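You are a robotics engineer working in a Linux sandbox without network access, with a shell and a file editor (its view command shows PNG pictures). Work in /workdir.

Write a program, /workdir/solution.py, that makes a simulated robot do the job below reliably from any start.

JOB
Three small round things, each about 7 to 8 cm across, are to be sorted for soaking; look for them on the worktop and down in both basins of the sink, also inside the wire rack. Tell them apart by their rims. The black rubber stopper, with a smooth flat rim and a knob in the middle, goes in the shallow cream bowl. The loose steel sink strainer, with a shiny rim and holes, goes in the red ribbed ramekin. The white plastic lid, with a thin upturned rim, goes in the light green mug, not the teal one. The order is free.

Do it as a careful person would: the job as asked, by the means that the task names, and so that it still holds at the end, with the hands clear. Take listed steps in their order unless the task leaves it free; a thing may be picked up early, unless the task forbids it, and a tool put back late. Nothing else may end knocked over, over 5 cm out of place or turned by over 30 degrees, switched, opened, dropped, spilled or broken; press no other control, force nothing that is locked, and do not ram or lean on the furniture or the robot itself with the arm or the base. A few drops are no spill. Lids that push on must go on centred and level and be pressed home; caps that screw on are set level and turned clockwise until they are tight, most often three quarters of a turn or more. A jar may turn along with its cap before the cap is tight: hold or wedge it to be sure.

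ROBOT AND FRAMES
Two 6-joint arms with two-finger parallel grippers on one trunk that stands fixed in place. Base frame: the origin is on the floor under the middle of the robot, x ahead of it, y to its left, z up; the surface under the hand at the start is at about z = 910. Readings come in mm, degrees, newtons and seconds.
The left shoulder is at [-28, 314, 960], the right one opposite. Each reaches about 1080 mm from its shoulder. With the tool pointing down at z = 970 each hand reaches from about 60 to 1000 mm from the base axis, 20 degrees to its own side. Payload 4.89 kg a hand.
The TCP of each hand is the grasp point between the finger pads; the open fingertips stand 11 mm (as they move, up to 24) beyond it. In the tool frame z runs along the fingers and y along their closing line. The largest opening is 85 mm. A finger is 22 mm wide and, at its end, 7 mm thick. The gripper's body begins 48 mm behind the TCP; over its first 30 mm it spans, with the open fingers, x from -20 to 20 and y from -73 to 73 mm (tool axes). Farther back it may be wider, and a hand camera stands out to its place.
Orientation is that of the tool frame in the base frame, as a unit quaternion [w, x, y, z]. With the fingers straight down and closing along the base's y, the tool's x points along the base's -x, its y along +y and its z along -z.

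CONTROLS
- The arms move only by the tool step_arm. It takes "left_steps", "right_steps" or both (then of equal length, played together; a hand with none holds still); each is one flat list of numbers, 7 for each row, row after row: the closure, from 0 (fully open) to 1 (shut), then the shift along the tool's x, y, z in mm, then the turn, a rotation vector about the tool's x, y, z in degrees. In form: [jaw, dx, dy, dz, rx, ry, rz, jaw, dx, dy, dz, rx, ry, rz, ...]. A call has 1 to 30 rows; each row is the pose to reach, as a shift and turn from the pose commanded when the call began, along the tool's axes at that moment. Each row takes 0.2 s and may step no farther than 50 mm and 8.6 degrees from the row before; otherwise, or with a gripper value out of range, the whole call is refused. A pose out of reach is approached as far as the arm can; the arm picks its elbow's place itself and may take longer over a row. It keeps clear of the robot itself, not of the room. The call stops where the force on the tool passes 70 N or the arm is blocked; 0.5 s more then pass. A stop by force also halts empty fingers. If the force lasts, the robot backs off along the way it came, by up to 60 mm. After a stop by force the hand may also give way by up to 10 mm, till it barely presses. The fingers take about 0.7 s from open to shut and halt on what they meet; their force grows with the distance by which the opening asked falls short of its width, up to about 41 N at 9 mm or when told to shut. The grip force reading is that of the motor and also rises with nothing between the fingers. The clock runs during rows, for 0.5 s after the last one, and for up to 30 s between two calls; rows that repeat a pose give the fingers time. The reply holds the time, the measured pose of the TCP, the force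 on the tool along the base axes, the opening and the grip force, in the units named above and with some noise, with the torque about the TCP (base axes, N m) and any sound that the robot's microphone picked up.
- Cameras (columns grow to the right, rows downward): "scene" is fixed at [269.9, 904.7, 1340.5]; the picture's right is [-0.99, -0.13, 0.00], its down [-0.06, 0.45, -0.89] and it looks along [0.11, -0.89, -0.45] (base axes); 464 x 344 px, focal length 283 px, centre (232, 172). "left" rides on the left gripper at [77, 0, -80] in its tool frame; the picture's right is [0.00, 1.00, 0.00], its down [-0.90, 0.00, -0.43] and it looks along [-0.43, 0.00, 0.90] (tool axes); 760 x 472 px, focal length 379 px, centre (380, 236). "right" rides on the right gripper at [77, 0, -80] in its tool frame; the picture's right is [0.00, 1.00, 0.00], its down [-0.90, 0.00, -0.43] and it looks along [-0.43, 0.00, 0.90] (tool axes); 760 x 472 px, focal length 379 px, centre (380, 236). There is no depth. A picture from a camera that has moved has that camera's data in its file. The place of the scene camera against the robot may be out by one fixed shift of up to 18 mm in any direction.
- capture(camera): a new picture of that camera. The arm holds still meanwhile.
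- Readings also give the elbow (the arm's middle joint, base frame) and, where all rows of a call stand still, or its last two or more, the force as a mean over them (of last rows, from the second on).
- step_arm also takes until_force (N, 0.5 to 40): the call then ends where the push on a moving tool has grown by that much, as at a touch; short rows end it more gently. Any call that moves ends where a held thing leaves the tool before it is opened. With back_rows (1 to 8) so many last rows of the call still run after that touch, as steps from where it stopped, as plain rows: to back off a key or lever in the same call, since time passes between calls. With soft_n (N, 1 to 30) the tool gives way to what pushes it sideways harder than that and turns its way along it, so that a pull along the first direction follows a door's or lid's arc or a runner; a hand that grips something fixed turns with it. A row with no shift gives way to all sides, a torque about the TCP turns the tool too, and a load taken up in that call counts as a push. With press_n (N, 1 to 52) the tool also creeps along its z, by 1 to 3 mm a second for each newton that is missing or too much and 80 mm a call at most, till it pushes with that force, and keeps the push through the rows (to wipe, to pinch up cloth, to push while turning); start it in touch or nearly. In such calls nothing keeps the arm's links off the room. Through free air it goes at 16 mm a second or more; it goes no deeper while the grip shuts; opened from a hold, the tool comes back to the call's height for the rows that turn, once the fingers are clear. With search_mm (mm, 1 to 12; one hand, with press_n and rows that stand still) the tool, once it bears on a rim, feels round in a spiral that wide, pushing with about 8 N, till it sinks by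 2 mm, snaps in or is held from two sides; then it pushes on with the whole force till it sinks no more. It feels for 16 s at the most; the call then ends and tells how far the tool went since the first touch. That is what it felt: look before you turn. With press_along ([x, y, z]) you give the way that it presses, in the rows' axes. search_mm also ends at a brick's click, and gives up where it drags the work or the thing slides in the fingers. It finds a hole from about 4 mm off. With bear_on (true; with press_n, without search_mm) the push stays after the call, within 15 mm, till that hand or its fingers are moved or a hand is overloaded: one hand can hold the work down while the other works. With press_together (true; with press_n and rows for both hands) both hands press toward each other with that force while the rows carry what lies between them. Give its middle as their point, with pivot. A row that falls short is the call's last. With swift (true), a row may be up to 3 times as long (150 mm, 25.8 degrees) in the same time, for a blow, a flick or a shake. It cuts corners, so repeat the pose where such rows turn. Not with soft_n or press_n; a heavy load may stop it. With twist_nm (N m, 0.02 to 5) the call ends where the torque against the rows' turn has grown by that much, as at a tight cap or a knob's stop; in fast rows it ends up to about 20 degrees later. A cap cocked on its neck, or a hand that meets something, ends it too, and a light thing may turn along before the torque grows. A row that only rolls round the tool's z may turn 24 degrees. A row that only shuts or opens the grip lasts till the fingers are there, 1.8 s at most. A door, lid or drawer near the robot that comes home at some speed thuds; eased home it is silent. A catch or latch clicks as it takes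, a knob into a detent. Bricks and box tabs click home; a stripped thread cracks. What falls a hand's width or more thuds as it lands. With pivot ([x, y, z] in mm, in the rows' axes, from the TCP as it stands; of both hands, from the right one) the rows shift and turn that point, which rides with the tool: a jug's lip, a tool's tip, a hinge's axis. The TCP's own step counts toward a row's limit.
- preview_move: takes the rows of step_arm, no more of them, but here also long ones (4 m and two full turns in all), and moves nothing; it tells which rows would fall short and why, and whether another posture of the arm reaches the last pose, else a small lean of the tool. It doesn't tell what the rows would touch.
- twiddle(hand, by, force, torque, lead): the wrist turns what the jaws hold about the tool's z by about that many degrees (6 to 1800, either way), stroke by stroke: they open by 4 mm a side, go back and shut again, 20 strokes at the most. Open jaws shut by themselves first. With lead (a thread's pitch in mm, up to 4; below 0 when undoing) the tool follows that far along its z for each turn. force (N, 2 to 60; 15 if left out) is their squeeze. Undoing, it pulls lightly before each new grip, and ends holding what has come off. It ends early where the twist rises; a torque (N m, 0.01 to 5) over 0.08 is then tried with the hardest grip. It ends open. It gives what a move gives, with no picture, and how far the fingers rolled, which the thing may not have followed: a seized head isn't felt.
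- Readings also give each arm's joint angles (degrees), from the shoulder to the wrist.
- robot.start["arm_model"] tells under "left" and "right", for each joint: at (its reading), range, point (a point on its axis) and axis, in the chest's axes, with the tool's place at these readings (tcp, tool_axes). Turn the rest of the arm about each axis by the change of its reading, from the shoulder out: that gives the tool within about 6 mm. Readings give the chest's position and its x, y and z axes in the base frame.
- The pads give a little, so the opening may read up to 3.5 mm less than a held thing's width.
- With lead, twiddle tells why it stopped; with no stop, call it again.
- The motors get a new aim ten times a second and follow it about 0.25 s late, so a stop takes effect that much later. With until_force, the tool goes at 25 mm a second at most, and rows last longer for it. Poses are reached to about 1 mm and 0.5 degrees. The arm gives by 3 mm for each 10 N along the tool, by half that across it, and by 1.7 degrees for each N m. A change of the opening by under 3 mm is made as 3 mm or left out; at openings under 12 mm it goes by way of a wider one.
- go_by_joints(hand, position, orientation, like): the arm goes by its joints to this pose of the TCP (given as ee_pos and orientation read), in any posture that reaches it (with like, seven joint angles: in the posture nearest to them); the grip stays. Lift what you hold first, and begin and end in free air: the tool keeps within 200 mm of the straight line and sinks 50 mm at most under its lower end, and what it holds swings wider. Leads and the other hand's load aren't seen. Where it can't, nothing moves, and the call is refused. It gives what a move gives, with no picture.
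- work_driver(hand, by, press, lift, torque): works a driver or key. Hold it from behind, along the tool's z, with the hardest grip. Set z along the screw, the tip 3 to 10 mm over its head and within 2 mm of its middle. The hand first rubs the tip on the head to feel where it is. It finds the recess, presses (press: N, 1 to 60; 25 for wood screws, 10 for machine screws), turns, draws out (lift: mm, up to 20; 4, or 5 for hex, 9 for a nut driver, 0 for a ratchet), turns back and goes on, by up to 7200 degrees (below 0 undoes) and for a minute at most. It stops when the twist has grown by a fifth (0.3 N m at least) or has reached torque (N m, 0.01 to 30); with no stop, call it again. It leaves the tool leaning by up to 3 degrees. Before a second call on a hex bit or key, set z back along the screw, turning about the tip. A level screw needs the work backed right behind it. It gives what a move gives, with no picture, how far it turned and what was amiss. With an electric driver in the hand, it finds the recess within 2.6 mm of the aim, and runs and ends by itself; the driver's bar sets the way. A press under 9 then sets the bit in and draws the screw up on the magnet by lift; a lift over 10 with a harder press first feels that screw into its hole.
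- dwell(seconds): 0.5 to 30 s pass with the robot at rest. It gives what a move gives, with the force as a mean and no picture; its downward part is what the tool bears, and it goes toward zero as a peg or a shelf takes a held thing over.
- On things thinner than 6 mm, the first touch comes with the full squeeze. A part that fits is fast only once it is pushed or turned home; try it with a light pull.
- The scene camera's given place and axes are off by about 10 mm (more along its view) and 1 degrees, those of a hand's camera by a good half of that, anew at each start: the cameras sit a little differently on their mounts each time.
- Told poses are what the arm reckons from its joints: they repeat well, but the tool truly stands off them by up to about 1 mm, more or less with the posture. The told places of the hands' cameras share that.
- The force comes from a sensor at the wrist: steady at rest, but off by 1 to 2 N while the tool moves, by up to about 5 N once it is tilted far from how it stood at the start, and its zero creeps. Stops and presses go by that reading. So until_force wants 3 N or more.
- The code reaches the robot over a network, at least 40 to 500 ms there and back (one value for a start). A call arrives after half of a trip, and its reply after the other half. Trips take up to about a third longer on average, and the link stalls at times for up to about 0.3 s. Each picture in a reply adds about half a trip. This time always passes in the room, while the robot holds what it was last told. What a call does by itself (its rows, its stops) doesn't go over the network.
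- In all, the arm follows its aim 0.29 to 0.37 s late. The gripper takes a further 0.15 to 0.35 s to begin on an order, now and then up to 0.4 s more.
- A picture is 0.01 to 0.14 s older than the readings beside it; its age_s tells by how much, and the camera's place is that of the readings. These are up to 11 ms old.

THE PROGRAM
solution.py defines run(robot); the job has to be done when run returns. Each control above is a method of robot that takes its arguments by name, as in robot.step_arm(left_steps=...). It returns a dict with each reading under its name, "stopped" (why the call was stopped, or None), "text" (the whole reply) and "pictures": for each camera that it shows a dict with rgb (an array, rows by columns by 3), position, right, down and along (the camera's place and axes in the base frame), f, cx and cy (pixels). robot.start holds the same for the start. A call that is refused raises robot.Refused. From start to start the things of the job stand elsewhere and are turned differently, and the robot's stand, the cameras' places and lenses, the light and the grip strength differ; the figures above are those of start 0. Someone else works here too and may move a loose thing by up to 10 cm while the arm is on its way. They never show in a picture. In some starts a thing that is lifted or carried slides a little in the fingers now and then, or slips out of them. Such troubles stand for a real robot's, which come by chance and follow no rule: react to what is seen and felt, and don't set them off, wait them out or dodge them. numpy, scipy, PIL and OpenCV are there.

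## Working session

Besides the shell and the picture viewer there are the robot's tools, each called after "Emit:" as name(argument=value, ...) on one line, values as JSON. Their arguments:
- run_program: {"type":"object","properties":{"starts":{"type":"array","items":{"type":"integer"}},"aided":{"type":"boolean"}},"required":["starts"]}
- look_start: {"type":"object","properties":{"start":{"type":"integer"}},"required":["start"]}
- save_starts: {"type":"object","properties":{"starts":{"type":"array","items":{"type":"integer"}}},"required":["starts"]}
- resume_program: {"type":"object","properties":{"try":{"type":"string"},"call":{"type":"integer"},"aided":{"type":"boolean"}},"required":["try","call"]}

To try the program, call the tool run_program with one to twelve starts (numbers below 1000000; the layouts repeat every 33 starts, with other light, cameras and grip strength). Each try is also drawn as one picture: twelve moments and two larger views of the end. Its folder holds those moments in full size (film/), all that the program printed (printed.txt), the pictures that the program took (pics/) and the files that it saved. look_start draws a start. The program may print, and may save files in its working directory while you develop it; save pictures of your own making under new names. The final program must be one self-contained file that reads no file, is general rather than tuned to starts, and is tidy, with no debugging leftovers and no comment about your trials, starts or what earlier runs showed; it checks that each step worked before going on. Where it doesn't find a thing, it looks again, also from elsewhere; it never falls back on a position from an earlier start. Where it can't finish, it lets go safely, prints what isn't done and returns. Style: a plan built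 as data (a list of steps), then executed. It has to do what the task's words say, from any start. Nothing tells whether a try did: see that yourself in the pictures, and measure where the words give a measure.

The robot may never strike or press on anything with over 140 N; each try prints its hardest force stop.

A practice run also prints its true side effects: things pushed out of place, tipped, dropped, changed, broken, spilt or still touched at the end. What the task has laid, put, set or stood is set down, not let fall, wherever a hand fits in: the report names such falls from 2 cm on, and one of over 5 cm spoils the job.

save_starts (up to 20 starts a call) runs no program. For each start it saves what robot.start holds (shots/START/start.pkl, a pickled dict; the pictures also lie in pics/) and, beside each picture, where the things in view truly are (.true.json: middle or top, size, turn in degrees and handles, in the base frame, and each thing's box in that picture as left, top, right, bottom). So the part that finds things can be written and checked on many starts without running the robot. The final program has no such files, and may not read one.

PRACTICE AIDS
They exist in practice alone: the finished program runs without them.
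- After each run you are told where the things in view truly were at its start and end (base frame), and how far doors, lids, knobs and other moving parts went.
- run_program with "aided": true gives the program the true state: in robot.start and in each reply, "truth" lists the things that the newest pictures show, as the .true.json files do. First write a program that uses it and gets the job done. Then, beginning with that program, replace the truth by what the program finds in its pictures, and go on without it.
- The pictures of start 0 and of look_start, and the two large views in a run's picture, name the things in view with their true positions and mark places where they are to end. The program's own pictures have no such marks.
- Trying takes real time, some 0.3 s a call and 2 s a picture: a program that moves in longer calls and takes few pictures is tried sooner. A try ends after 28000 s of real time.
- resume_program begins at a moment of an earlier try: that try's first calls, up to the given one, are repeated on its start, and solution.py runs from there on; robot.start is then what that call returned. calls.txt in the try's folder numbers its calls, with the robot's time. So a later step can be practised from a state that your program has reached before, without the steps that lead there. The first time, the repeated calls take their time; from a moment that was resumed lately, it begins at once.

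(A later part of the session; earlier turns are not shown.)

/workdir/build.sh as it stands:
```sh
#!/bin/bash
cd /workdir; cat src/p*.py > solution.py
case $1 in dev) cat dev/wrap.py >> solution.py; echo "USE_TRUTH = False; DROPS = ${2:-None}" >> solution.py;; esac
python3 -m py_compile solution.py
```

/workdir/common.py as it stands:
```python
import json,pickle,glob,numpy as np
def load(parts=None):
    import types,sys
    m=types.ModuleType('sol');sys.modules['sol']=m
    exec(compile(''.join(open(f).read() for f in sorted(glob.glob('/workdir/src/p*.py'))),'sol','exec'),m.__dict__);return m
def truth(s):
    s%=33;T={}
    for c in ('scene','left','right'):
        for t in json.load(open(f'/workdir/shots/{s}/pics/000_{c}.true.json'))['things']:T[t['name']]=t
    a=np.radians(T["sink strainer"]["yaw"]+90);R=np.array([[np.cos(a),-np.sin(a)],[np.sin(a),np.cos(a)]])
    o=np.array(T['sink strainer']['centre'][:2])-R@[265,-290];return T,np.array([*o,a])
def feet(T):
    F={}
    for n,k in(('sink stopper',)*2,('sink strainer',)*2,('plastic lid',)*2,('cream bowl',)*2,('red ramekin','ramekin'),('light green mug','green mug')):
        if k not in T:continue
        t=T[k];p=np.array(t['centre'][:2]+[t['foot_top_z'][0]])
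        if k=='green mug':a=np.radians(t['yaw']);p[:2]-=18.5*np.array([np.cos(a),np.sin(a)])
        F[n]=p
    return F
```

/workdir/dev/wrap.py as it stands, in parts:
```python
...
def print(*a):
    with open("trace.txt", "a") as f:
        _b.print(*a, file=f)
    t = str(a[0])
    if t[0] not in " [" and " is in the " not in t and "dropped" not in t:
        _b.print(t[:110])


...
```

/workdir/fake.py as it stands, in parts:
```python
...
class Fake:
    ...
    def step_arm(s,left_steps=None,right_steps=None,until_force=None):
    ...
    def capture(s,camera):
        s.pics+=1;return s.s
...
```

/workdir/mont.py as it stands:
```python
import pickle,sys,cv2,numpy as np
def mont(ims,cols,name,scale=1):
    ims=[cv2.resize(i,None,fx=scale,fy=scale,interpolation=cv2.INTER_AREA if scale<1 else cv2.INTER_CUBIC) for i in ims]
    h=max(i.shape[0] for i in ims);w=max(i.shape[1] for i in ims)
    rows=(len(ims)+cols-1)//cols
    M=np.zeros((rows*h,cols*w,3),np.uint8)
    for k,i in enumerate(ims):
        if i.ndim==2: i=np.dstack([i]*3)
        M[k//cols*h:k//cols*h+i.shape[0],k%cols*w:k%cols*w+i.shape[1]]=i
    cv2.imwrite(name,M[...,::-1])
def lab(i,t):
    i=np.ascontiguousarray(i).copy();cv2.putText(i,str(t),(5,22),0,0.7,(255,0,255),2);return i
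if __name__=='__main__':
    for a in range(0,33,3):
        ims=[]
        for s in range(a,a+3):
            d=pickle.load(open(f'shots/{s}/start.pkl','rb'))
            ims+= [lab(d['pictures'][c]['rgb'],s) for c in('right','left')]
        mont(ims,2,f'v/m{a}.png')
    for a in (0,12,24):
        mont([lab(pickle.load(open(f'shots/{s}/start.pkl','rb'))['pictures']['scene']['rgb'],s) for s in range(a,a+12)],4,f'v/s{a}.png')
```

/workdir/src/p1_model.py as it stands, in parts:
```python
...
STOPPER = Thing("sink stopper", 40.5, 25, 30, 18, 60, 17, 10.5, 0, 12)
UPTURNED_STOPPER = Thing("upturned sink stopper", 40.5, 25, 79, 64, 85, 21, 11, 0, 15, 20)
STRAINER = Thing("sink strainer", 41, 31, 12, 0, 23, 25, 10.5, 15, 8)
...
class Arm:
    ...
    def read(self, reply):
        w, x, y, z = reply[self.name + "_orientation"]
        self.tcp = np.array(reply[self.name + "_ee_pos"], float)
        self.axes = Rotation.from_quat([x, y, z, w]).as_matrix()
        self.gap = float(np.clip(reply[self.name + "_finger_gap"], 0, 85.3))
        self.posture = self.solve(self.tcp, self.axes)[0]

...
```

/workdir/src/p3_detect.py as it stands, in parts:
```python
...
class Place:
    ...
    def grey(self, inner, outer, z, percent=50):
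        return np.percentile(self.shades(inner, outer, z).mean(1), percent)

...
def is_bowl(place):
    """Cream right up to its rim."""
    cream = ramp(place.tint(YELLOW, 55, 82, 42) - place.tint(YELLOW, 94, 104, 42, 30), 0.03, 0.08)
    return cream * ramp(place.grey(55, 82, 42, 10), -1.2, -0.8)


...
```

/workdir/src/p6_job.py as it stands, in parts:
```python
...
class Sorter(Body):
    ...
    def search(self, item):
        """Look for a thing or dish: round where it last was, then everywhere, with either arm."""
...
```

```bash
cd /workdir; cat lg.py; grep -n "upturned" -A0 runs/015_start10/trace.txt | head -20; grep -n "missed the upturned" -B12 runs/015_start10/trace.txt | head -60 | cut -c1-220
```

```text
from common import *
import cv2
from mont import *
def loadlog(run,S):
    D=pickle.load(open(sorted(glob.glob(f'/workdir/runs/{run}/log.pkl')or glob.glob(f'/workdir/runs/{run}*/log.pkl'))[0],'rb'))
    A={h:S.Arm(h,D['start']) for h in('left','right')};room=S.Room(list(A.values()));room.set_sink(D['sink']);room.margin=30
    if D['rack'] is not None:room.rack_load=D['rack'].astype(np.float32)
    IT={i.name:i for i in S.SIGNS};V=[]
    for i,e in enumerate(D['log']):
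        a=A[e['hand']];a.mount=D['mount'][e['hand']];a.tcp,a.axes,a.gap=e['tcp'],e['axes'],e['gap']
        a.hold=e['hold'] and S.Hold(IT[e['hold'][0]],*e['hold'][1:])
        v=S.View(dict(e['pic'],rgb=cv2.imdecode(e['pic']['rgb'],1)),a);v.e=e;v.index=i;v.T={t['name']:t for t in e['truth'] or []};v.F=feet(v.T);V.append(v)
    for h in A:A[h].white=S.worktop_colour([v for v in V if v.arm.name==h and 'calibrate' in v.e['stack']],room)
    return V,room,A,D
if __name__=='__main__':
    import sys
    S=load();V,room,A,D=loadlog(sys.argv[1],S)
    idx=eval('np.r_['+sys.argv[2]+']') if len(sys.argv)>2 else range(len(V))
    idx=[i for i in idx if i<len(V)]
    n=len(idx);cols=6 if n>20 else 4 if n>6 else 3 if n>4 else 2
    mont([lab(V[i].rgb,f"{i} {[s for s in V[i].e['stack'] if s not in('look_at','g','take_views','<genexpr>','spot','look_again')][0]}") for i in idx],cols,'v/a.png',min(1,1750/760/cols))
201:      pic 70 upturned sink stopper 0.81 [674.  524.1 638. ] err [1.  0.1 0. ] at [150. 259. 638.] tilt 180
202:[233 t766 cpu0] look_for ['upturned sink stopper']  -> True
203:[233 t766 cpu1] choose_leg ['upturned sink stopper', 'cream bowl']  -> ('left', None)
--
205:      pic 71 upturned sink stopper 1.38 [673.9 523.6 638. ] err [ 0.9 -0.4  0. ] at [150. 259. 638.] tilt 180
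--
209:[241 t792 cpu0] take ['upturned sink stopper'] left tcp [710.2 487.4 786.9] lean 30 gap 84.8 F [-0.3, 0.7, -0.1] -> raised
210:the fingers missed the upturned sink stopper
211:[241 t792 cpu1] choose_leg ['upturned sink stopper', 'cream bowl']  -> ('left', None)
--
213:      pic 72 upturned sink stopper 1.48 [673.9 525.3 638. ] err [0.9 0.3 0. ] at [150. 260. 638.] tilt 180
--
217:[250 t822 cpu0] take ['upturned sink stopper'] left tcp [709.6 489.9 787.7] lean 30 gap 85.2 F [-0.3, 1.0, 0.1] -> raised
218:the fingers missed the upturned sink stopper
219:[250 t822 cpu3] choose_leg ['upturned sink stopper', 'cream bowl']  -> ('left', None)
--
221:      pic 73 upturned sink stopper 1.43 [674.  526.3 638. ] err [1.  0.3 0. ] at [150. 261. 638.] tilt 180
--
225:[259 t855 cpu0] take ['upturned sink stopper'] left tcp [709.4 490.4 787.3] lean 30 gap 84.8 F [0.0, 0.3, -0.6] -> raised
226:the fingers missed the upturned sink stopper
198-[231 t762 cpu0] take ['sink stopper'] left tcp [753.8 473.  809.6] lean 15 gap 60.9 F [-0.2, 0.6, 0.3] -> raised
199-the fingers missed the sink stopper
200-the sink stopper would not go in
201-      pic 70 upturned sink stopper 0.81 [674.  524.1 638. ] err [1.  0.1 0. ] at [150. 259. 638.] tilt 180
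202-[233 t766 cpu0] look_for ['upturned sink stopper']  -> True
203-[233 t766 cpu1] choose_leg ['upturned sink stopper', 'cream bowl']  -> ('left', None)
204-[234 t770 cpu0] set_gap [] left tcp [691.  540.  919.2] lean 16 gap 85.2 F [0.4, 0.1, 0.7] 
205-      pic 71 upturned sink stopper 1.38 [673.9 523.6 638. ] err [ 0.9 -0.4  0. ] at [150. 259. 638.] tilt 180
206-[238 t783 cpu0] feel_towards [] left tcp [660.5 537.5 665.7] lean 30 gap 85.2 F [0.2, 0.8, 0.4] aim [660.5 537.  666.2] -> False
207-[239 t785 cpu0] set_gap [] left tcp [661.5 536.3 668.2] lean 30 gap 66.8 F [1.6, -1.0, 5.9] 
208-[240 t788 cpu0] set_gap [] left tcp [661.5 536.3 668.3] lean 30 gap 84.8 F [0.2, 1.2, 0.1] 
209-[241 t792 cpu0] take ['upturned sink stopper'] left tcp [710.2 487.4 786.9] lean 30 gap 84.8 F [-0.3, 0.7, -0.1] -> raised
210:the fingers missed the upturned sink stopper
211-[241 t792 cpu1] choose_leg ['upturned sink stopper', 'cream bowl']  -> ('left', None)
212-[242 t794 cpu0] set_gap [] left tcp [710.2 487.5 786.9] lean 30 gap 84.8 F [-0.3, 0.9, 0.0] 
213-      pic 72 upturned sink stopper 1.48 [673.9 525.3 638. ] err [0.9 0.3 0. ] at [150. 260. 638.] tilt 180
214-[247 t814 cpu0] feel_towards [] left tcp [659.4 538.8 665.5] lean 30 gap 84.8 F [0.1, 0.8, 0.7] aim [660.5 538.7 666.2] -> False
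215-[248 t816 cpu0] set_gap [] left tcp [660.9 537.8 667.9] lean 30 gap 66.5 F [0.9, -0.3, 5.8] 
216-[249 t819 cpu0] set_gap [] left tcp [660.9 537.7 668. ] lean 30 gap 85.2 F [0.1, 1.2, 0.0] 
217-[250 t822 cpu0] take ['upturned sink stopper'] left tcp [709.6 489.9 787.7] lean 30 gap 85.2 F [-0.3, 1.0, 0.1] -> raised
218:the fingers missed the upturned sink stopper
219-[250 t822 cpu3] choose_leg ['upturned sink stopper', 'cream bowl']  -> ('left', None)
220-[251 t827 cpu0] set_gap [] left tcp [709.6 490.  787.6] lean 30 gap 85.2 F [-0.2, 0.6, -0.3] 
221-      pic 73 upturned sink stopper 1.43 [674.  526.3 638. ] err [1.  0.3 0. ] at [150. 261. 638.] tilt 180
222-[256 t846 cpu0] feel_towards [] left tcp [661.  539.7 666.2] lean 30 gap 85.2 F [0.0, 0.3, -0.1] aim [660.6 539.7 666.2] -> False
223-[257 t848 cpu0] set_gap [] left tcp [661.4 539.  668.9] lean 30 gap 66.8 F [0.5, -0.9, 5.8] 
224-[258 t851 cpu0] set_gap [] left tcp [661.5 538.9 669. ] lean 30 gap 84.8 F [0.1, 0.8, -0.1] 
225-[259 t855 cpu0] take ['upturned sink stopper'] left tcp [709.4 490.4 787.3] lean 30 gap 84.8 F [0.0, 0.3, -0.6] -> raised
226:the fingers missed the upturned sink stopper
227-[259 t855 cpu2] choose_leg ['upturned sink stopper', 'cream bowl']  -> ('left', None)
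228-[260 t859 cpu0] set_gap [] left tcp [709.5 490.4 787.2] lean 30 gap 84.8 F [-0.1, 0.6, -0.2] 
229-      pic 74 upturned sink stopper 1.53 [674.2 527.3 638. ] err [1.2 0.3 0. ] at [150. 262. 638.] tilt 180
230-[265 t878 cpu0] feel_towards [] left tcp [660.6 540.1 666. ] lean 30 gap 84.8 F [0.2, 0.4, 0.5] aim [660.8 540.7 666.2] -> False
231-[266 t880 cpu0] set_gap [] left tcp [662.5 540.1 668.7] lean 30 gap 66.5 F [1.8, -1.1, 5.7] 
232-[267 t882 cpu0] set_gap [] left tcp [662.4 540.1 668.7] lean 30 gap 85.2 F [0.2, 0.7, -0.2] 
233-[268 t886 cpu0] take ['upturned sink stopper'] left tcp [710.7 490.4 786.8] lean 30 gap 85.2 F [0.2, 0.7, -0.2] -> raised
234:the fingers missed the upturned sink stopper
235-[268 t886 cpu9] choose_leg ['upturned sink stopper', 'cream bowl']  -> ('left', None)
236-[269 t897 cpu0] set_gap [] left tcp [710.7 490.5 786.8] lean 30 gap 85.2 F [0.3, 0.7, -0.1] 
237-      pic 75 upturned sink stopper 1.40 [675.2 528.9 638. ] err [ 1.2 -0.1  0. ] at [151. 264. 638.] tilt 180
238-[274 t916 cpu0] feel_towards [] left tcp [661.3 543.1 666.4] lean 30 gap 85.2 F [0.1, 0.3, 0.2] aim [661.8 542.3 666.2] -> False
239-[275 t918 cpu0] set_gap [] left tcp [662.2 542.2 668.5] lean 30 gap 66.8 F [1.1, -1.3, 5.1] 
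240-[276 t921 cpu0] set_gap [] left tcp [662.2 542.1 668.6] lean 30 gap 84.8 F [0.4, 0.3, -0.1] 
241-[277 t925 cpu0] take ['upturned sink stopper'] left tcp [711.1 492.5 787.4] lean 30 gap 84.8 F [-0.5, 0.8, -0.2] -> raised
242:the fingers missed the upturned sink stopper
243-[277 t925 cpu7] choose_leg ['upturned sink stopper', 'cream bowl']  -> ('left', None)
244-[278 t934 cpu0] set_gap [] left tcp [711.1 492.6 787.4] lean 30 gap 84.8 F [-0.2, 0.7, -0.1] 
245-      pic 76 upturned sink stopper 1.49 [675.5 530.6 638. ] err [1.5 0.6 0. ] at [151. 265. 638.] tilt 180
246-[283 t953 cpu0] feel_towards [] left tcp [661.8 544.  666.2] lean 30 gap 84.8 F [0.2, 0.2, 0.6] aim [662.1 544.  666.2] -> False
247-[284 t955 cpu0] set_gap [] left tcp [662.8 543.4 668. ] lean 30 gap 66.5 F [0.9, -0.8, 5.0] 
248-[285 t958 cpu0] set_gap [] left tcp [662.9 543.4 668.1] lean 30 gap 85.2 F [0.2, 0.8, 0.1] 
249-[286 t961 cpu0] take ['upturned sink stopper'] left tcp [710.8 495.2 787.6] lean 30 gap 85.2 F [-0.4, 1.0, -0.2] -> raised
250:the fingers missed the upturned sink stopper
251-[286 t961 cpu7] choose_leg ['upturned sink stopper', 'cream bowl']  -> ('left', None)
252-[287 t970 cpu0] set_gap [] left tcp [710.7 495.3 787.5] lean 30 gap 85.2 F [-0.2, 0.9, -0.1] 
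253-      pic 77 upturned sink stopper 1.42 [676.2 531.5 638. ] err [1.2 0.5 0. ] at [152. 266. 638.] tilt 180
254-[292 t989 cpu0] feel_towards [] left tcp [662.8 544.9 665.6] lean 30 gap 85.2 F [0.3, 0.6, 0.1] aim [662.8 544.9 666.2] -> False
255-[293 t991 cpu0] set_gap [] left tcp [663.8 544.  667.7] lean 29 gap 66.8 F [1.5, -1.0, 4.9] 
256-[294 t993 cpu0] set_gap [] left tcp [663.8 544.  667.8] lean 30 gap 84.8 F [0.0, 0.9, -0.1] 
257-[295 t997 cpu0] take ['upturned sink stopper'] left tcp [712.8 495.5 786.8] lean 30 gap 84.8 F [0.5, 0.6, 0.0] -> raised
```

```bash
cd /workdir; grep -n "cream bowl is not where" -B12 runs/015_start7/trace.txt | head -50 | cut -c1-220
```

```text
59-[58 t202 cpu1] choose_leg ['sink stopper', 'cream bowl']  -> ('left', None)
60-[59 t206 cpu0] set_gap [] left tcp [ 517.7  297.1 1192. ] lean 16 gap 60.5 F [-0.7, 0.6, -0.1] 
61-      pic 20 sink stopper 1.51 [644.7 424.3 638. ] err [ 1.7 -0.7  0. ] at [121. 112. 638.] tilt 0
62-[63 t219 cpu0] feel_towards [] left tcp [650.1 425.3 674.3] lean 20 gap 60.1 F [-1.3, 1.1, 0.8] aim [650.  425.7 674.6] -> False
63-[64 t222 cpu0] set_gap [] left tcp [650.2 425.7 675.6] lean 20 gap 26.0 F [0.4, -0.2, 3.6] 
64-[65 t226 cpu1] take ['sink stopper'] left tcp [695.8 438.1 806. ] lean 20 gap 26.0 F [-1.1, 0.6, -0.4] 
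65-  DROP sink stopper [ 246. -521.  990.]
66-[68 t238 cpu1] put_in ['cream bowl'] left tcp [ 755.9 -212.6 1024.2] lean 30 gap 42.5 F [0.2, -0.1, -0.7] -> raised
67-the sink stopper dropped
68-[74 t259 cpu2] look_for ['sink stopper']  -> False
69-      pic 23 cream bowl 0.00 None 
70-[76 t264 cpu0] lies_in ['sink stopper', 'cream bowl']  -> raised
71:the cream bowl is not where it was
72-[80 t270 cpu2] look_for ['cream bowl']  -> False
73-[82 t274 cpu0] look_for ['cream bowl']  -> False
74-      pic 29 cream bowl 0.54 [ 778.1 -253.   910. ] err [-1.9 -2.   0. ] at [ 256. -564.  910.] tilt 0
75-[88 t288 cpu4] look_for ['cream bowl']  -> True
76-[88 t288 cpu6] search ['cream bowl']  
77-[92 t298 cpu3] look_for ['sink stopper']  -> False
78-      pic 32 cream bowl 0.00 None 
79-[94 t302 cpu0] lies_in ['sink stopper', 'cream bowl']  -> raised
80:the cream bowl is not where it was
81-[98 t309 cpu2] look_for ['cream bowl']  -> False
82-[100 t313 cpu0] look_for ['cream bowl']  -> False
83-      pic 38 cream bowl 0.54 [ 778.5 -252.8  910. ] err [-1.5 -1.8  0. ] at [ 256. -564.  910.] tilt 0
84-[106 t329 cpu4] look_for ['cream bowl']  -> True
85-[106 t329 cpu6] search ['cream bowl']  
86-[110 t338 cpu3] look_for ['sink stopper']  -> False
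87-      pic 41 cream bowl 0.00 None 
88-[112 t343 cpu0] lies_in ['sink stopper', 'cream bowl']  -> raised
89:the cream bowl is not where it was
90-[116 t350 cpu2] look_for ['cream bowl']  -> False
91-[118 t353 cpu0] look_for ['cream bowl']  -> False
92-      pic 47 cream bowl 0.55 [ 778.2 -252.9  910. ] err [-1.8 -1.9  0. ] at [ 256. -564.  910.] tilt 0
93-[124 t367 cpu4] look_for ['cream bowl']  -> True
94-[124 t367 cpu6] search ['cream bowl']  
95-[128 t377 cpu3] look_for ['sink stopper']  -> False
96-      pic 50 cream bowl 0.00 None 
97-[130 t382 cpu0] lies_in ['sink stopper', 'cream bowl']  -> raised
98:the cream bowl is not where it was
99-[134 t389 cpu2] look_for ['cream bowl']  -> False
100-[136 t393 cpu0] look_for ['cream bowl']  -> False
101-      pic 56 cream bowl 0.55 [ 778.3 -252.8  910. ] err [-1.7 -1.8  0. ] at [ 256. -564.  910.] tilt 0
102-[142 t409 cpu5] look_for ['cream bowl']  -> True
103-[142 t409 cpu8] search ['cream bowl']  
104-[146 t419 cpu4] look_for ['sink stopper']  -> False
105-      pic 59 cream bowl 0.00 None 
106-[148 t425 cpu0] lies_in ['sink stopper', 'cream bowl']  -> raised
107:the cream bowl is not where it was
108-[152 t433 cpu5] look_for ['cream bowl']  -> False
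```

```bash
cd /workdir; cat > solution.py <<'E'
import numpy as np
from scipy.spatial.transform import Rotation as R
def run(robot):
    def show(r,t):
        s=[x for x in r.get('truth') or [] if x['name']=='sink stopper']
        print(t,r['left_ee_pos'],r['left_finger_gap'],r['left_finger_force'],r['left_wrist_force'],r.get('stopped'),[(x['centre'],x['tilt']) for x in s])
    show(robot.capture(camera='left'),'start')
    for g in (74,70,64,58,50):
        c=1-g/85
        show(robot.step_arm(left_steps=[c,0,0,0,0,0,0]*3),g)
        show(robot.capture(camera='left'),'pic')
    robot.step_arm(left_steps=sum([[c,0,0,-5*i,0,0,0] for i in range(1,15)],[]))
    show(robot.capture(camera='left'),'lifted')
E
sed -n 232,242p runs/015_start10/calls.txt | cut -c1-200
```

```text
232 766.0 s step_arm
233 766.3 s capture
234 770.0 s step_arm
235 773.7 s step_arm
236 774.1 s capture
237 781.5 s step_arm
238 783.1 s step_arm
239 785.3 s step_arm
240 787.8 s step_arm
241 791.7 s step_arm
242 794.5 s step_arm
```

Emit:
resume_program(try="015_start10", call=238, aided=true)

```text
start 10: the program crashed; ended at 784 s after 1 calls; force stops 0; side effects: none; picture: runs/016_start10/film.png
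truly, at the start (base frame, mm): sink stopper middle [703.0, 441.0, 650.0], turned 128.0 degrees; cream bowl middle [653.0, -298.0, 932.0], turned 45.0 degrees; sink strainer middle [787.0, -27.0, 671.0], turned -90.0 degrees; ramekin middle [559.0, -499.0, 933.0], turned 120.0 degrees; plastic lid middle [444.0, -96.0, 915.0], turned 57.0 degrees; green mug middle [865.0, -297.0, 955.0], turned -8.0 degrees
truly, at the end (base frame, mm): sink stopper middle [673.0, 524.0, 650.0], turned -168.0 degrees; cream bowl middle [653.0, -298.0, 932.0], turned 45.0 degrees; sink strainer middle [787.0, -27.0, 671.0], turned -90.0 degrees; ramekin middle [559.0, -499.0, 933.0], turned 120.0 degrees; green mug middle [865.0, -297.0, 955.0], turned -8.0 degrees; grinding plate middle [852.0, 418.0, 507.0], turned to 0.0 degrees (shut 0.0, open 360.0); mug middle [796.0, 137.0, 701.0], turned -152.0 degrees
truly, parts that move: dishwasher program dial turns from 0 (shut) to 240 (open) degrees: 0 at the start, 0 to 0 on the way, 0 at the end; disposer button slides from 0 (shut) to 5 (open) mm: -0 at the start, -0 to -0 on the way, -0 at the end; tap lever turns from 0 (shut) to 30 (open) degrees: -0 at the start, -0 to -0 on the way, -0 at the end; tap spout turns from 0 (shut) to 60 (open) degrees: 0 at the start, 0 to 0 on the way, 0 at the end; soap pump slides from 0 (shut) to 13 (open) mm: -0 at the start, -0 to -0 on the way, -0 at the end; grinding plate turns from 0 (shut) to 360 (open) degrees: 0 at the start, 0 to 0 on the way, 0 at the end; left sink cupboard door turns from 0 (shut) to 108 (open) degrees: 0 at the start, 0 to 0 on the way, 0 at the end
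Traceback (most recent call last):
  File "solution.py", line 7, in run
    show(robot.capture(camera='left'),'start')
    ~~~~^^^^^^^^^^^^^^^^^^^^^^^^^^^^^^^^^^^^^^
  File "solution.py", line 6, in show
    print(t,r['left_ee_pos'],r['left_finger_gap'],r['left_finger_force'],r['left_wrist_force'],r.get('stopped'),[(x['centre'],x['tilt']) for x in s])
            ~^^^^^^^^^^^^^^^
KeyError: 'left_ee_pos'
```

```bash
cd /workdir; sed -i "s/print(t,r\['left_ee_pos'\],r\['left_finger_gap'\],r\['left_finger_force'\],r\['left_wrist_force'\]/print(t,r.get('left_ee_pos'),r.get('left_finger_gap'),r.get('left_finger_force'),r.get('left_wrist_force')/" solution.py
```

```text
(no output)
```

Emit:
resume_program(try="015_start10", call=238, aided=true)

```text
start 10: the program ran to its end; ended at 802 s after 13 calls; force stops 0; side effects: stopper is still touched; picture: runs/017_start10/film.png
truly, at the start (base frame, mm): sink stopper middle [703.0, 441.0, 650.0], turned 128.0 degrees; cream bowl middle [653.0, -298.0, 932.0], turned 45.0 degrees; sink strainer middle [787.0, -27.0, 671.0], turned -90.0 degrees; ramekin middle [559.0, -499.0, 933.0], turned 120.0 degrees; plastic lid middle [444.0, -96.0, 915.0], turned 57.0 degrees; green mug middle [865.0, -297.0, 955.0], turned -8.0 degrees
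truly, at the end (base frame, mm): sink stopper middle [696.0, 502.0, 706.0], turned -170.0 degrees; cream bowl middle [653.0, -298.0, 932.0], turned 45.0 degrees; sink strainer middle [787.0, -27.0, 671.0], turned -90.0 degrees; ramekin middle [559.0, -499.0, 933.0], turned 120.0 degrees; green mug middle [865.0, -297.0, 955.0], turned -8.0 degrees; grinding plate middle [852.0, 418.0, 507.0], turned to 0.0 degrees (shut 0.0, open 360.0); mug middle [796.0, 137.0, 701.0], turned -152.0 degrees; sponge tray middle [1033.0, 440.0, 923.0], turned -89.0 degrees; scrub sponge middle [1040.0, 433.0, 936.0]; soap pump middle [1016.0, 616.0, 1000.0], slid to -0.0 (shut 0.0, open 13.0); wire dish rack middle [743.0, 73.0, 705.0], turned -89.0 degrees
truly, parts that move: grinding plate turns from 0 (shut) to 360 (open) degrees: 0 at the start, 0 to 0 on the way, 0 at the end; soap pump slides from 0 (shut) to 13 (open) mm: -0 at the start, -0 to -0 on the way, -0 at the end
start None None None None None [([673.0, 524.0, 650.0], 180)]
74 [660.5, 537.0, 666.6] 74.8 1.7 [0.7, -0.4, 1.9] None [([673.0, 525.0, 651.0], 180)]
pic None None None None None [([673.0, 525.0, 651.0], 180)]
70 [660.9, 536.7, 667.2] 71.2 3.7 [1.1, -0.2, 2.7] None [([673.0, 525.0, 651.0], 180)]
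pic None None None None None [([673.0, 525.0, 651.0], 180)]
64 [661.3, 536.3, 668.1] 66.8 7.7 [1.6, -0.7, 6.4] None [([673.0, 525.0, 651.0], 180)]
pic None None None None None [([673.0, 525.0, 651.0], 180)]
58 [661.8, 535.8, 669.3] 62.1 11.1 [1.5, -2.0, 7.6] None [([673.0, 525.0, 650.0], 180)]
pic None None None None None [([673.0, 525.0, 650.0], 180)]
50 [662.2, 535.9, 670.2] 57.1 20.0 [1.5, -1.8, 10.5] None [([672.0, 526.0, 650.0], 180)]
pic None None None None None [([672.0, 526.0, 650.0], 180)]
lifted None None None None None [([696.0, 502.0, 707.0], 180)]
```

```bash
cd /workdir; cat ev.py; cat cand.py; python3 lg.py 015_start7 22:26,29
```

```text
from cand import *
def sc(a):
    r,names=a;V,room,A,D=loadlog(r,S);out=[]
    for x in one(r):
        if not any(n in x['item'] for n in names):continue
        it=IT[x['item']];b={0:(0,None),1:(0,None),2:(0,None)}
        for (s,p),l in zip(x['C'],x['lab']):
            if s>b[l][0]:
                s=s*np.nan_to_num(S.SIGNS[it].test(place(V,room,x,p)))
                if s>b[l][0]:b[l]=(float(s),p)
        out.append(dict(x,ts=b[1][0],te=None if b[1][1] is None else S.norm(b[1][1]-x['t']),fs=b[0][0],fp=b[0][1],fl=None if b[0][1] is None else room.to_sink(b[0][1]),ds=b[2][0],id=(r[:3]+r[9:],x['i'])))
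    return out
if __name__=='__main__':
    names=sys.argv[1].split(',');runs=allruns(sys.argv[2:]);t=time.time();R=sum(Pool(2).map(sc,[(r,names) for r in runs],1),[]);pickle.dump(R,open('ev.pkl','wb'));print('time',round(time.time()-t))
    for it in S.SIGNS:
        X=[x for x in R if x['item']==it.name]
        if not X:continue
        print('==',it.name)
        for lbl,G in(('near',[x for x in X if x['vis']>.9 and x['dist']<330]),('far',[x for x in X if x['vis']>.9 and 330<=x['dist']<560]),('partnear',[x for x in X if .3<x['vis']<=.9 and x['dist']<330])):
            if not G:continue
            E=[x['te'] for x in G if x['ts']>.2] or [0]
            print(' ',lbl,len(G),'score',np.percentile([x['ts'] for x in G],[0,10,50,90]).round(2),'err',np.percentile(E,[50,90,100]).round(1),'low',[(*x['id'],round(x['ts'],2)) for x in sorted(G,key=lambda x:x['ts'])[:4]])
        best={r[:3]+r[9:]:round(max([x['ts'] for x in X if x['run']==r and x['kind'] in('calibrate','survey')] or [0]),2) for r in runs};print('  survey best',sorted(best.items(),key=lambda x:x[1])[:6])
        print('  false',[(*x['id'],round(x['fs'],2),'T%.2f'%x['ts'],x['fl'].astype(int).tolist(),None if x['t'] is None else round(S.norm(x['fp']-x['t']))) for x in sorted(X,key=lambda x:-x['fs']*(x['fs']>x['ts']-.1))[:7] if x['fs']>0.1 and x['fs']>x['ts']-.1])
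# all rim candidates in the logged views, labelled; cached per run
from lg import *
import sys,time,os
from multiprocessing import Pool
S=load();cv2.setNumThreads(1);IT={i.name:i for i in S.SIGNS}
def kind(v):return [s for s in v.e['stack'] if s not in('look_at','g','take_views','<genexpr>','spot','look_again')][0]
def dishes(V,room,i):
    F={}
    for v in V[::-1]+V[:i+1]:F.update(v.F)
    room.places={d:F[d.name]*[1,1,0]+[0,0,910] for d in(S.BOWL,S.MUG,S.RAMEKIN) if d.name in F}
def place(V,room,x,p):
    dishes(V,room,x['i']);it=IT[x['item']]
    return S.Place(V[x['i']],[r for f,_,r in S.zones(it,room) if abs(f-p[2])<.5][0],p)
def one(r):
    f=f'cache/{r}.pkl'
    if os.path.exists(f):return pickle.load(open(f,'rb'))
    V,room,A,D=loadlog(r,S);out=[]
    for v in V[:34]:
        if not v.T:continue
        dishes(V,room,v.index)
        for it in S.SIGNS:
            if v.hold and v.hold.thing is it or isinstance(it,S.Dish) and v.index%3:continue
            t=v.F.get(it.name);odd=t is not None and isinstance(it,S.Thing) and (v.T[it.name].get('tilt',0)%180>15 or it is S.LID and (t[2]>913 or t[2]<900))
            vis=0;C=[]
            for floor,rg,rm in S.zones(it,room):
                if t is not None and not odd and abs(t[2]-floor)<6:
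                    ring=t+S.circle(it.radius,24)+[0,0,S.SIGNS[it].rise];vis=(v.sample(ring[None])[1]&S.in_sight(rm,v,room.to_sink(ring[None]))).mean()
                rg=S.visible_part(v,rm,floor,*rg)
                if rg:C+=[c for c in S.rims(S.SIGNS[it],v,rm,floor,*rg) if not room.kept_out(c[1]+[0,0,10])]
            lab_=[0 if t is None else 2 if odd and S.norm((p-t)[:2])<45 else 1 if S.norm(p-t)<12 else 0 for s,p in C]
            out.append(dict(run=r,i=v.index,item=it.name,C=C,lab=lab_,vis=vis,t=t,dist=None if t is None else S.norm(t-v.camera()[0]),kind=kind(v)))
    pickle.dump(out,open(f,'wb'));return out
def allruns(pre=None):return [x.split('/')[1] for p in (pre or ['009','0[1-9]']) for x in sorted(glob.glob(f'runs/{p}*/log.pkl'))]
if __name__=='__main__':
    os.makedirs('cache',exist_ok=True);t=time.time();R=sum(Pool(2).map(one,allruns(sys.argv[1:]),1),[]);print(time.time()-t,len(R))
```

View /workdir/v/a.png

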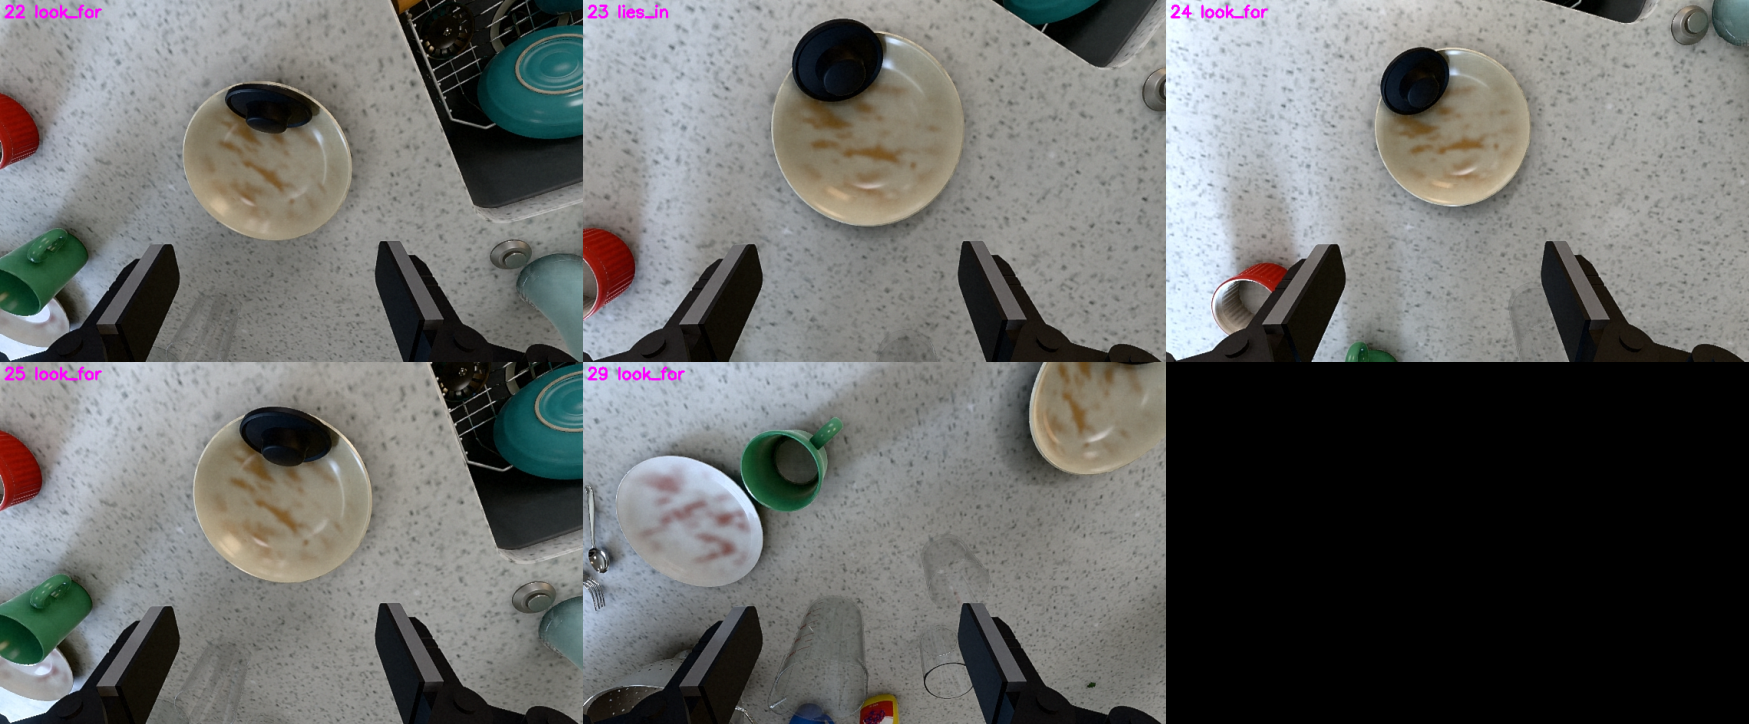

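```bash
cd /workdir; python3 - <<'E'
p='src/p3_detect.py';s=open(p).read()
s=s.replace("place.grey(55, 82, 42, 10), -1.2, -0.8)","place.grey(55, 82, 42, 25), -1.2, -0.8)")
open(p,'w').write(s)
p='src/p1_model.py';s=open(p).read()
s=s.replace('40.5, 25, 79, 64, 85, 21, 11, 0, 15, 20)','40.5, 25, 66, 48, 85, 21, 9, 0, 15, 20)')
open(p,'w').write(s)
E
./build.sh; python3 ev.py bowl 009 010 011 012 013
```

```text
time 16
== cream bowl
  near 14 score [0.68 0.73 0.82 0.84] err [0.8 1.5 2.8] low [('01331', 33, 0.68), ('01331', 27, 0.73), ('0117', 30, 0.73), ('0115', 21, 0.78)]
  far 45 score [0.28 0.57 0.72 0.8 ] err [1.7 3.6 5.3] low [('0117', 6, 0.28), ('01326', 6, 0.55), ('01029', 6, 0.56), ('01323', 18, 0.56)]
  partnear 30 score [0.   0.29 0.52 0.76] err [1.4 2.7 6.3] low [('01323', 21, 0), ('01323', 27, 0), ('01323', 33, 0), ('01327', 18, 0.32)]
  survey best [('01323', 0.55), ('01327', 0.66), ('01220', 0.67), ('01325', 0.67), ('01321', 0.68), ('01322', 0.68)]
  false [('01029', 21, 0.28, 'T0.21', [320, -611, 910], 26), ('01217', 3, 0.27, 'T0.26', [261, -1020, 909], 540), ('01327', 18, 0.25, 'T0.32', [-22, -750, 909], 52), ('01220', 18, 0.24, 'T0.00', [247, -1057, 909], 470), ('01331', 30, 0.23, 'T0.00', [223, -583, 909], 29), ('01331', 21, 0.23, 'T0.00', [286, -1046, 909], 461), ('01330', 15, 0.22, 'T0.00', [226, -595, 910], 27)]
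```

```bash
cd /workdir; ./build.sh dev "(1,6,1)"
```

```text
(no output)
```

Emit:
run_program(starts=[4,10,11,19,24,32], aided=true)

```text
start 4: the program ran to its end; ended at 604 s after 165 calls; force stops 0; side effects: none; picture: runs/018_start4/film.png
truly, at the start (base frame, mm): sink stopper middle [907.0, 462.0, 650.0], turned -156.0 degrees; cream bowl middle [798.0, -459.0, 932.0], turned -76.0 degrees; sink strainer middle [837.0, -77.0, 671.0], turned -90.0 degrees; ramekin middle [524.0, -696.0, 933.0], turned -152.0 degrees; plastic lid middle [491.0, -425.0, 915.0], turned -58.0 degrees; green mug middle [715.0, -711.0, 955.0], turned 151.0 degrees
truly, at the end (base frame, mm): sink stopper middle [797.0, -459.0, 929.0], turned 137.0 degrees; cream bowl middle [798.0, -459.0, 932.0], turned -76.0 degrees; sink strainer middle [523.0, -697.0, 951.0], turned -121.0 degrees; ramekin middle [524.0, -696.0, 933.0], turned -152.0 degrees; green mug middle [715.0, -711.0, 955.0], turned 151.0 degrees
truly, parts that move: dishwasher program dial turns from 0 (shut) to 240 (open) degrees: 0 at the start, 0 to 0 on the way, 0 at the end; tap lever turns from 0 (shut) to 30 (open) degrees: -0 at the start, -0 to -0 on the way, -0 at the end; temperature collar turns from 0 (shut) to 90 (open) degrees: -0 at the start, -0 to -0 on the way, -0 at the end; tap spout turns from 0 (shut) to 60 (open) degrees: 0 at the start, 0 to 0 on the way, 0 at the end; soap pump slides from 0 (shut) to 13 (open) mm: -0 at the start, -0 to -0 on the way, -0 at the end; grinding plate turns from 0 (shut) to 360 (open) degrees: 0 at the start, 0 to 0 on the way, 0 at the end
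the plastic lid slipped out of the fingers
the sink stopper slipped out of the fingers
[(True, 1.4, 0), (True, 1.8, 0), (True, 2.0, 3)]

start 10: the program ran to its end; ended at 1392 s after 365 calls; force stops 0; side effects: none; picture: runs/018_start10/film.png
truly, at the start (base frame, mm): sink stopper middle [703.0, 441.0, 650.0], turned 128.0 degrees; cream bowl middle [653.0, -298.0, 932.0], turned 45.0 degrees; sink strainer middle [787.0, -27.0, 671.0], turned -90.0 degrees; ramekin middle [559.0, -499.0, 933.0], turned 120.0 degrees; plastic lid middle [444.0, -96.0, 915.0], turned 57.0 degrees; green mug middle [865.0, -297.0, 955.0], turned -8.0 degrees
truly, at the end (base frame, mm): sink stopper middle [649.0, -298.0, 929.0], turned 9.0 degrees; cream bowl middle [653.0, -298.0, 932.0], turned 45.0 degrees; sink strainer middle [560.0, -500.0, 951.0], turned -137.0 degrees; ramekin middle [559.0, -499.0, 933.0], turned 120.0 degrees; green mug middle [865.0, -297.0, 955.0], turned -8.0 degrees
truly, parts that move: dishwasher program dial turns from 0 (shut) to 240 (open) degrees: 0 at the start, 0 to 0 on the way, 0 at the end; tap lever turns from 0 (shut) to 30 (open) degrees: -0 at the start, -0 to -0 on the way, -0 at the end; tap spout turns from 0 (shut) to 60 (open) degrees: 0 at the start, 0 to 0 on the way, 0 at the end; soap pump slides from 0 (shut) to 13 (open) mm: -0 at the start, -0 to -0 on the way, -0 at the end; disposer button slides from 0 (shut) to 5 (open) mm: -0 at the start, -0 to -0 on the way, -0 at the end; grinding plate turns from 0 (shut) to 360 (open) degrees: 0 at the start, 0 to 0 on the way, 0 at the end
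the fingers missed the plastic lid
the fingers missed the sink stopper
the fingers missed the sink stopper
the fingers missed the sink stopper
the fingers missed the sink stopper
the sink stopper is not where it was
the sink stopper is nowhere to be seen
[(True, 1.6, 0), (True, 1.5, 180), (True, 1.5, 180), (True, 1.9, 3)]

start 11: the program ran to its end; ended at 392 s after 119 calls; force stops 0; side effects: none; picture: runs/018_start11/film.png
truly, at the start (base frame, mm): sink stopper middle [859.0, 467.0, 650.0], turned 111.0 degrees; cream bowl middle [803.0, -391.0, 932.0], turned 14.0 degrees; sink strainer middle [837.0, -27.0, 671.0], turned -90.0 degrees; ramekin middle [571.0, -407.0, 933.0], turned 30.0 degrees; plastic lid middle [704.0, -172.0, 915.0], turned -176.0 degrees; green mug middle [733.0, -613.0, 955.0], turned 43.0 degrees
truly, at the end (base frame, mm): sink stopper middle [804.0, -391.0, 929.0], turned 39.0 degrees; cream bowl middle [803.0, -391.0, 932.0], turned 14.0 degrees; sink strainer middle [571.0, -406.0, 951.0], turned -60.0 degrees; ramekin middle [571.0, -407.0, 933.0], turned 30.0 degrees; green mug middle [733.0, -613.0, 955.0], turned 43.0 degrees
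truly, parts that move: dishwasher program dial turns from 0 (shut) to 240 (open) degrees: 0 at the start, 0 to 0 on the way, 0 at the end; tap lever turns from 0 (shut) to 30 (open) degrees: -0 at the start, -0 to -0 on the way, -0 at the end; tap spout turns from 0 (shut) to 60 (open) degrees: 0 at the start, 0 to 0 on the way, 0 at the end; soap pump slides from 0 (shut) to 13 (open) mm: -0 at the start, -0 to -0 on the way, -0 at the end; grinding plate turns from 0 (shut) to 360 (open) degrees: 0 at the start, 0 to 0 on the way, 0 at the end
the plastic lid slipped out of the fingers
[(True, 1.8, 0), (True, 1.6, 0), (True, 1.7, 1)]

start 19: the program ran to its end; ended at 1329 s after 396 calls; force stops 0; side effects: none; picture: runs/018_start19/film.png
truly, at the start (base frame, mm): sink stopper middle [815.0, 206.0, 650.0], turned 127.0 degrees; cream bowl middle [813.0, -425.0, 932.0], turned 148.0 degrees; sink strainer middle [787.0, -177.0, 671.0], turned -90.0 degrees; ramekin middle [583.0, -842.0, 933.0], turned -103.0 degrees; plastic lid middle [544.0, -582.0, 915.0], turned 144.0 degrees; green mug middle [766.0, -808.0, 955.0], turned 167.0 degrees
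truly, at the end (base frame, mm): sink stopper middle [812.0, -425.0, 929.0], turned -45.0 degrees; cream bowl middle [813.0, -425.0, 932.0], turned 148.0 degrees; sink strainer middle [582.0, -844.0, 951.0], turned -90.0 degrees; ramekin middle [582.0, -843.0, 933.0], turned -102.0 degrees; green mug middle [767.0, -809.0, 955.0], turned 167.0 degrees
truly, parts that move: tap lever turns from 0 (shut) to 30 (open) degrees: -0 at the start, -0 to -0 on the way, -0 at the end; temperature collar turns from 0 (shut) to 90 (open) degrees: -0 at the start, -0 to -0 on the way, -0 at the end; tap spout turns from 0 (shut) to 60 (open) degrees: 0 at the start, 0 to 0 on the way, 0 at the end; soap pump slides from 0 (shut) to 13 (open) mm: -0 at the start, -0 to -0 on the way, -0 at the end; grinding plate turns from 0 (shut) to 360 (open) degrees: 0 at the start, 0 to 0 on the way, 0 at the end; disposer button slides from 0 (shut) to 5 (open) mm: -0 at the start, -0 to -0 on the way, -0 at the end
the sink stopper is not where it was
the fingers missed the sink stopper
the sink stopper is not where it was
the fingers missed the sink stopper
the sink stopper is not where it was
the sink stopper is not where it was
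the fingers missed the sink stopper
the fingers missed the sink stopper
the fingers missed the sink stopper
the sink stopper is not where it was
the fingers missed the sink stopper
the fingers missed the sink stopper
the fingers missed the sink stopper
the fingers missed the sink stopper
the fingers missed the sink stopper
the sink stopper would not go in
[(True, 1.6, 0), (True, 1.4, 180), (True, 1.4, 180), (True, 1.9, 1)]

start 24: the program ran to its end; ended at 496 s after 148 calls; force stops 0; side effects: none; picture: runs/018_start24/film.png
truly, at the start (base frame, mm): sink stopper middle [716.0, 624.0, 650.0], turned -163.0 degrees; cream bowl middle [748.0, -165.0, 932.0], turned -107.0 degrees; sink strainer middle [737.0, 73.0, 671.0], turned -90.0 degrees; ramekin middle [465.0, -616.0, 933.0], turned 142.0 degrees; plastic lid middle [418.0, -79.0, 915.0], turned 174.0 degrees; green mug middle [609.0, -413.0, 955.0], turned 128.0 degrees
truly, at the end (base frame, mm): sink stopper middle [747.0, -165.0, 929.0], turned 88.0 degrees; cream bowl middle [748.0, -165.0, 932.0], turned -107.0 degrees; sink strainer middle [465.0, -618.0, 951.0], turned 180.0 degrees; ramekin middle [465.0, -616.0, 933.0], turned 142.0 degrees; plastic lid middle [620.0, -426.0, 922.0], turned 119.0 degrees; green mug middle [609.0, -413.0, 955.0], turned 128.0 degrees
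truly, parts that move: tap lever turns from 0 (shut) to 30 (open) degrees: -0 at the start, -0 to -0 on the way, -0 at the end; temperature collar turns from 0 (shut) to 90 (open) degrees: -0 at the start, -0 to -0 on the way, -0 at the end; tap spout turns from 0 (shut) to 60 (open) degrees: 0 at the start, 0 to 0 on the way, 0 at the end; grinding plate turns from 0 (shut) to 360 (open) degrees: 0 at the start, 0 to 0 on the way, 0 at the end; disposer button slides from 0 (shut) to 5 (open) mm: -0 at the start, -0 to -0 on the way, -0 at the end
[(True, 1.4, 0), (True, 1.8, 0), (True, 2.0, 3)]

start 32: the program ran to its end; ended at 566 s after 161 calls; force stops 0; side effects: none; picture: runs/018_start32/film.png
truly, at the start (base frame, mm): sink stopper middle [657.0, 442.0, 650.0], turned 174.0 degrees; cream bowl middle [746.0, -297.0, 932.0], turned 56.0 degrees; sink strainer middle [737.0, -27.0, 671.0], turned -90.0 degrees; ramekin middle [442.0, -571.0, 933.0], turned 39.0 degrees; plastic lid middle [511.0, -235.0, 915.0], turned -140.0 degrees; green mug middle [648.0, -609.0, 955.0], turned -21.0 degrees
truly, at the end (base frame, mm): sink stopper middle [746.0, -297.0, 929.0], turned 70.0 degrees; cream bowl middle [746.0, -297.0, 932.0], turned 56.0 degrees; sink strainer middle [441.0, -574.0, 951.0], turned 42.0 degrees; ramekin middle [442.0, -571.0, 933.0], turned 39.0 degrees; green mug middle [648.0, -609.0, 955.0], turned -21.0 degrees
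truly, parts that move: tap lever turns from 0 (shut) to 30 (open) degrees: -0 at the start, -0 to -0 on the way, -0 at the end; temperature collar turns from 0 (shut) to 90 (open) degrees: -0 at the start, -0 to -0 on the way, -0 at the end; tap spout turns from 0 (shut) to 60 (open) degrees: 0 at the start, 0 to 0 on the way, 0 at the end; soap pump slides from 0 (shut) to 13 (open) mm: -0 at the start, -0 to -0 on the way, -0 at the end; grinding plate turns from 0 (shut) to 360 (open) degrees: 0 at the start, 0 to 0 on the way, 0 at the end; disposer button slides from 0 (shut) to 5 (open) mm: -0 at the start, -0 to -0 on the way, -0 at the end
the fingers missed the plastic lid
[(True, 1.3, 0), (True, 1.8, 0), (True, 2.1, 5)]
```

```bash
cd /workdir; ./build.sh; awk 'length>112{print FILENAME": "FNR": "length}' solution.py; python3 -m pyflakes solution.py 2>&1 | head; python3 - <<'E'
import ast,re
s=open('solution.py').read();t=ast.parse(s)
names=set()
for n in ast.walk(t):
    if isinstance(n,(ast.FunctionDef,ast.ClassDef)):names.add(n.name)
    if isinstance(n,ast.Name) and isinstance(n.ctx,ast.Store):names.add(n.id)
    if isinstance(n,ast.Attribute) and isinstance(n.ctx,ast.Store):names.add(n.attr)
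    if isinstance(n,ast.arg):names.add(n.arg)
print([n for n in names if len(re.findall(r'\b'+n+r'\b',s))<2])
print([l for l in s.splitlines() if re.search(r'truth|debug|trial|start \d|open\(|pickle',l,re.I)])
E
wc solution.py; tail -c 300 solution.py
```

```text
python3.13: No module named pyflakes
[]
[]
 1574  9398 74832 solution.py
, robot.Refused) as trouble:
            print(f"{step}: {trouble}")
    for step, arguments in PLAN:
        if step == "sort":
            done = "is in" if arguments["thing"] in sorter.sorted else "is NOT in"
            print(f"the {arguments['thing'].name} {done} the {arguments['dish'].name}")
```

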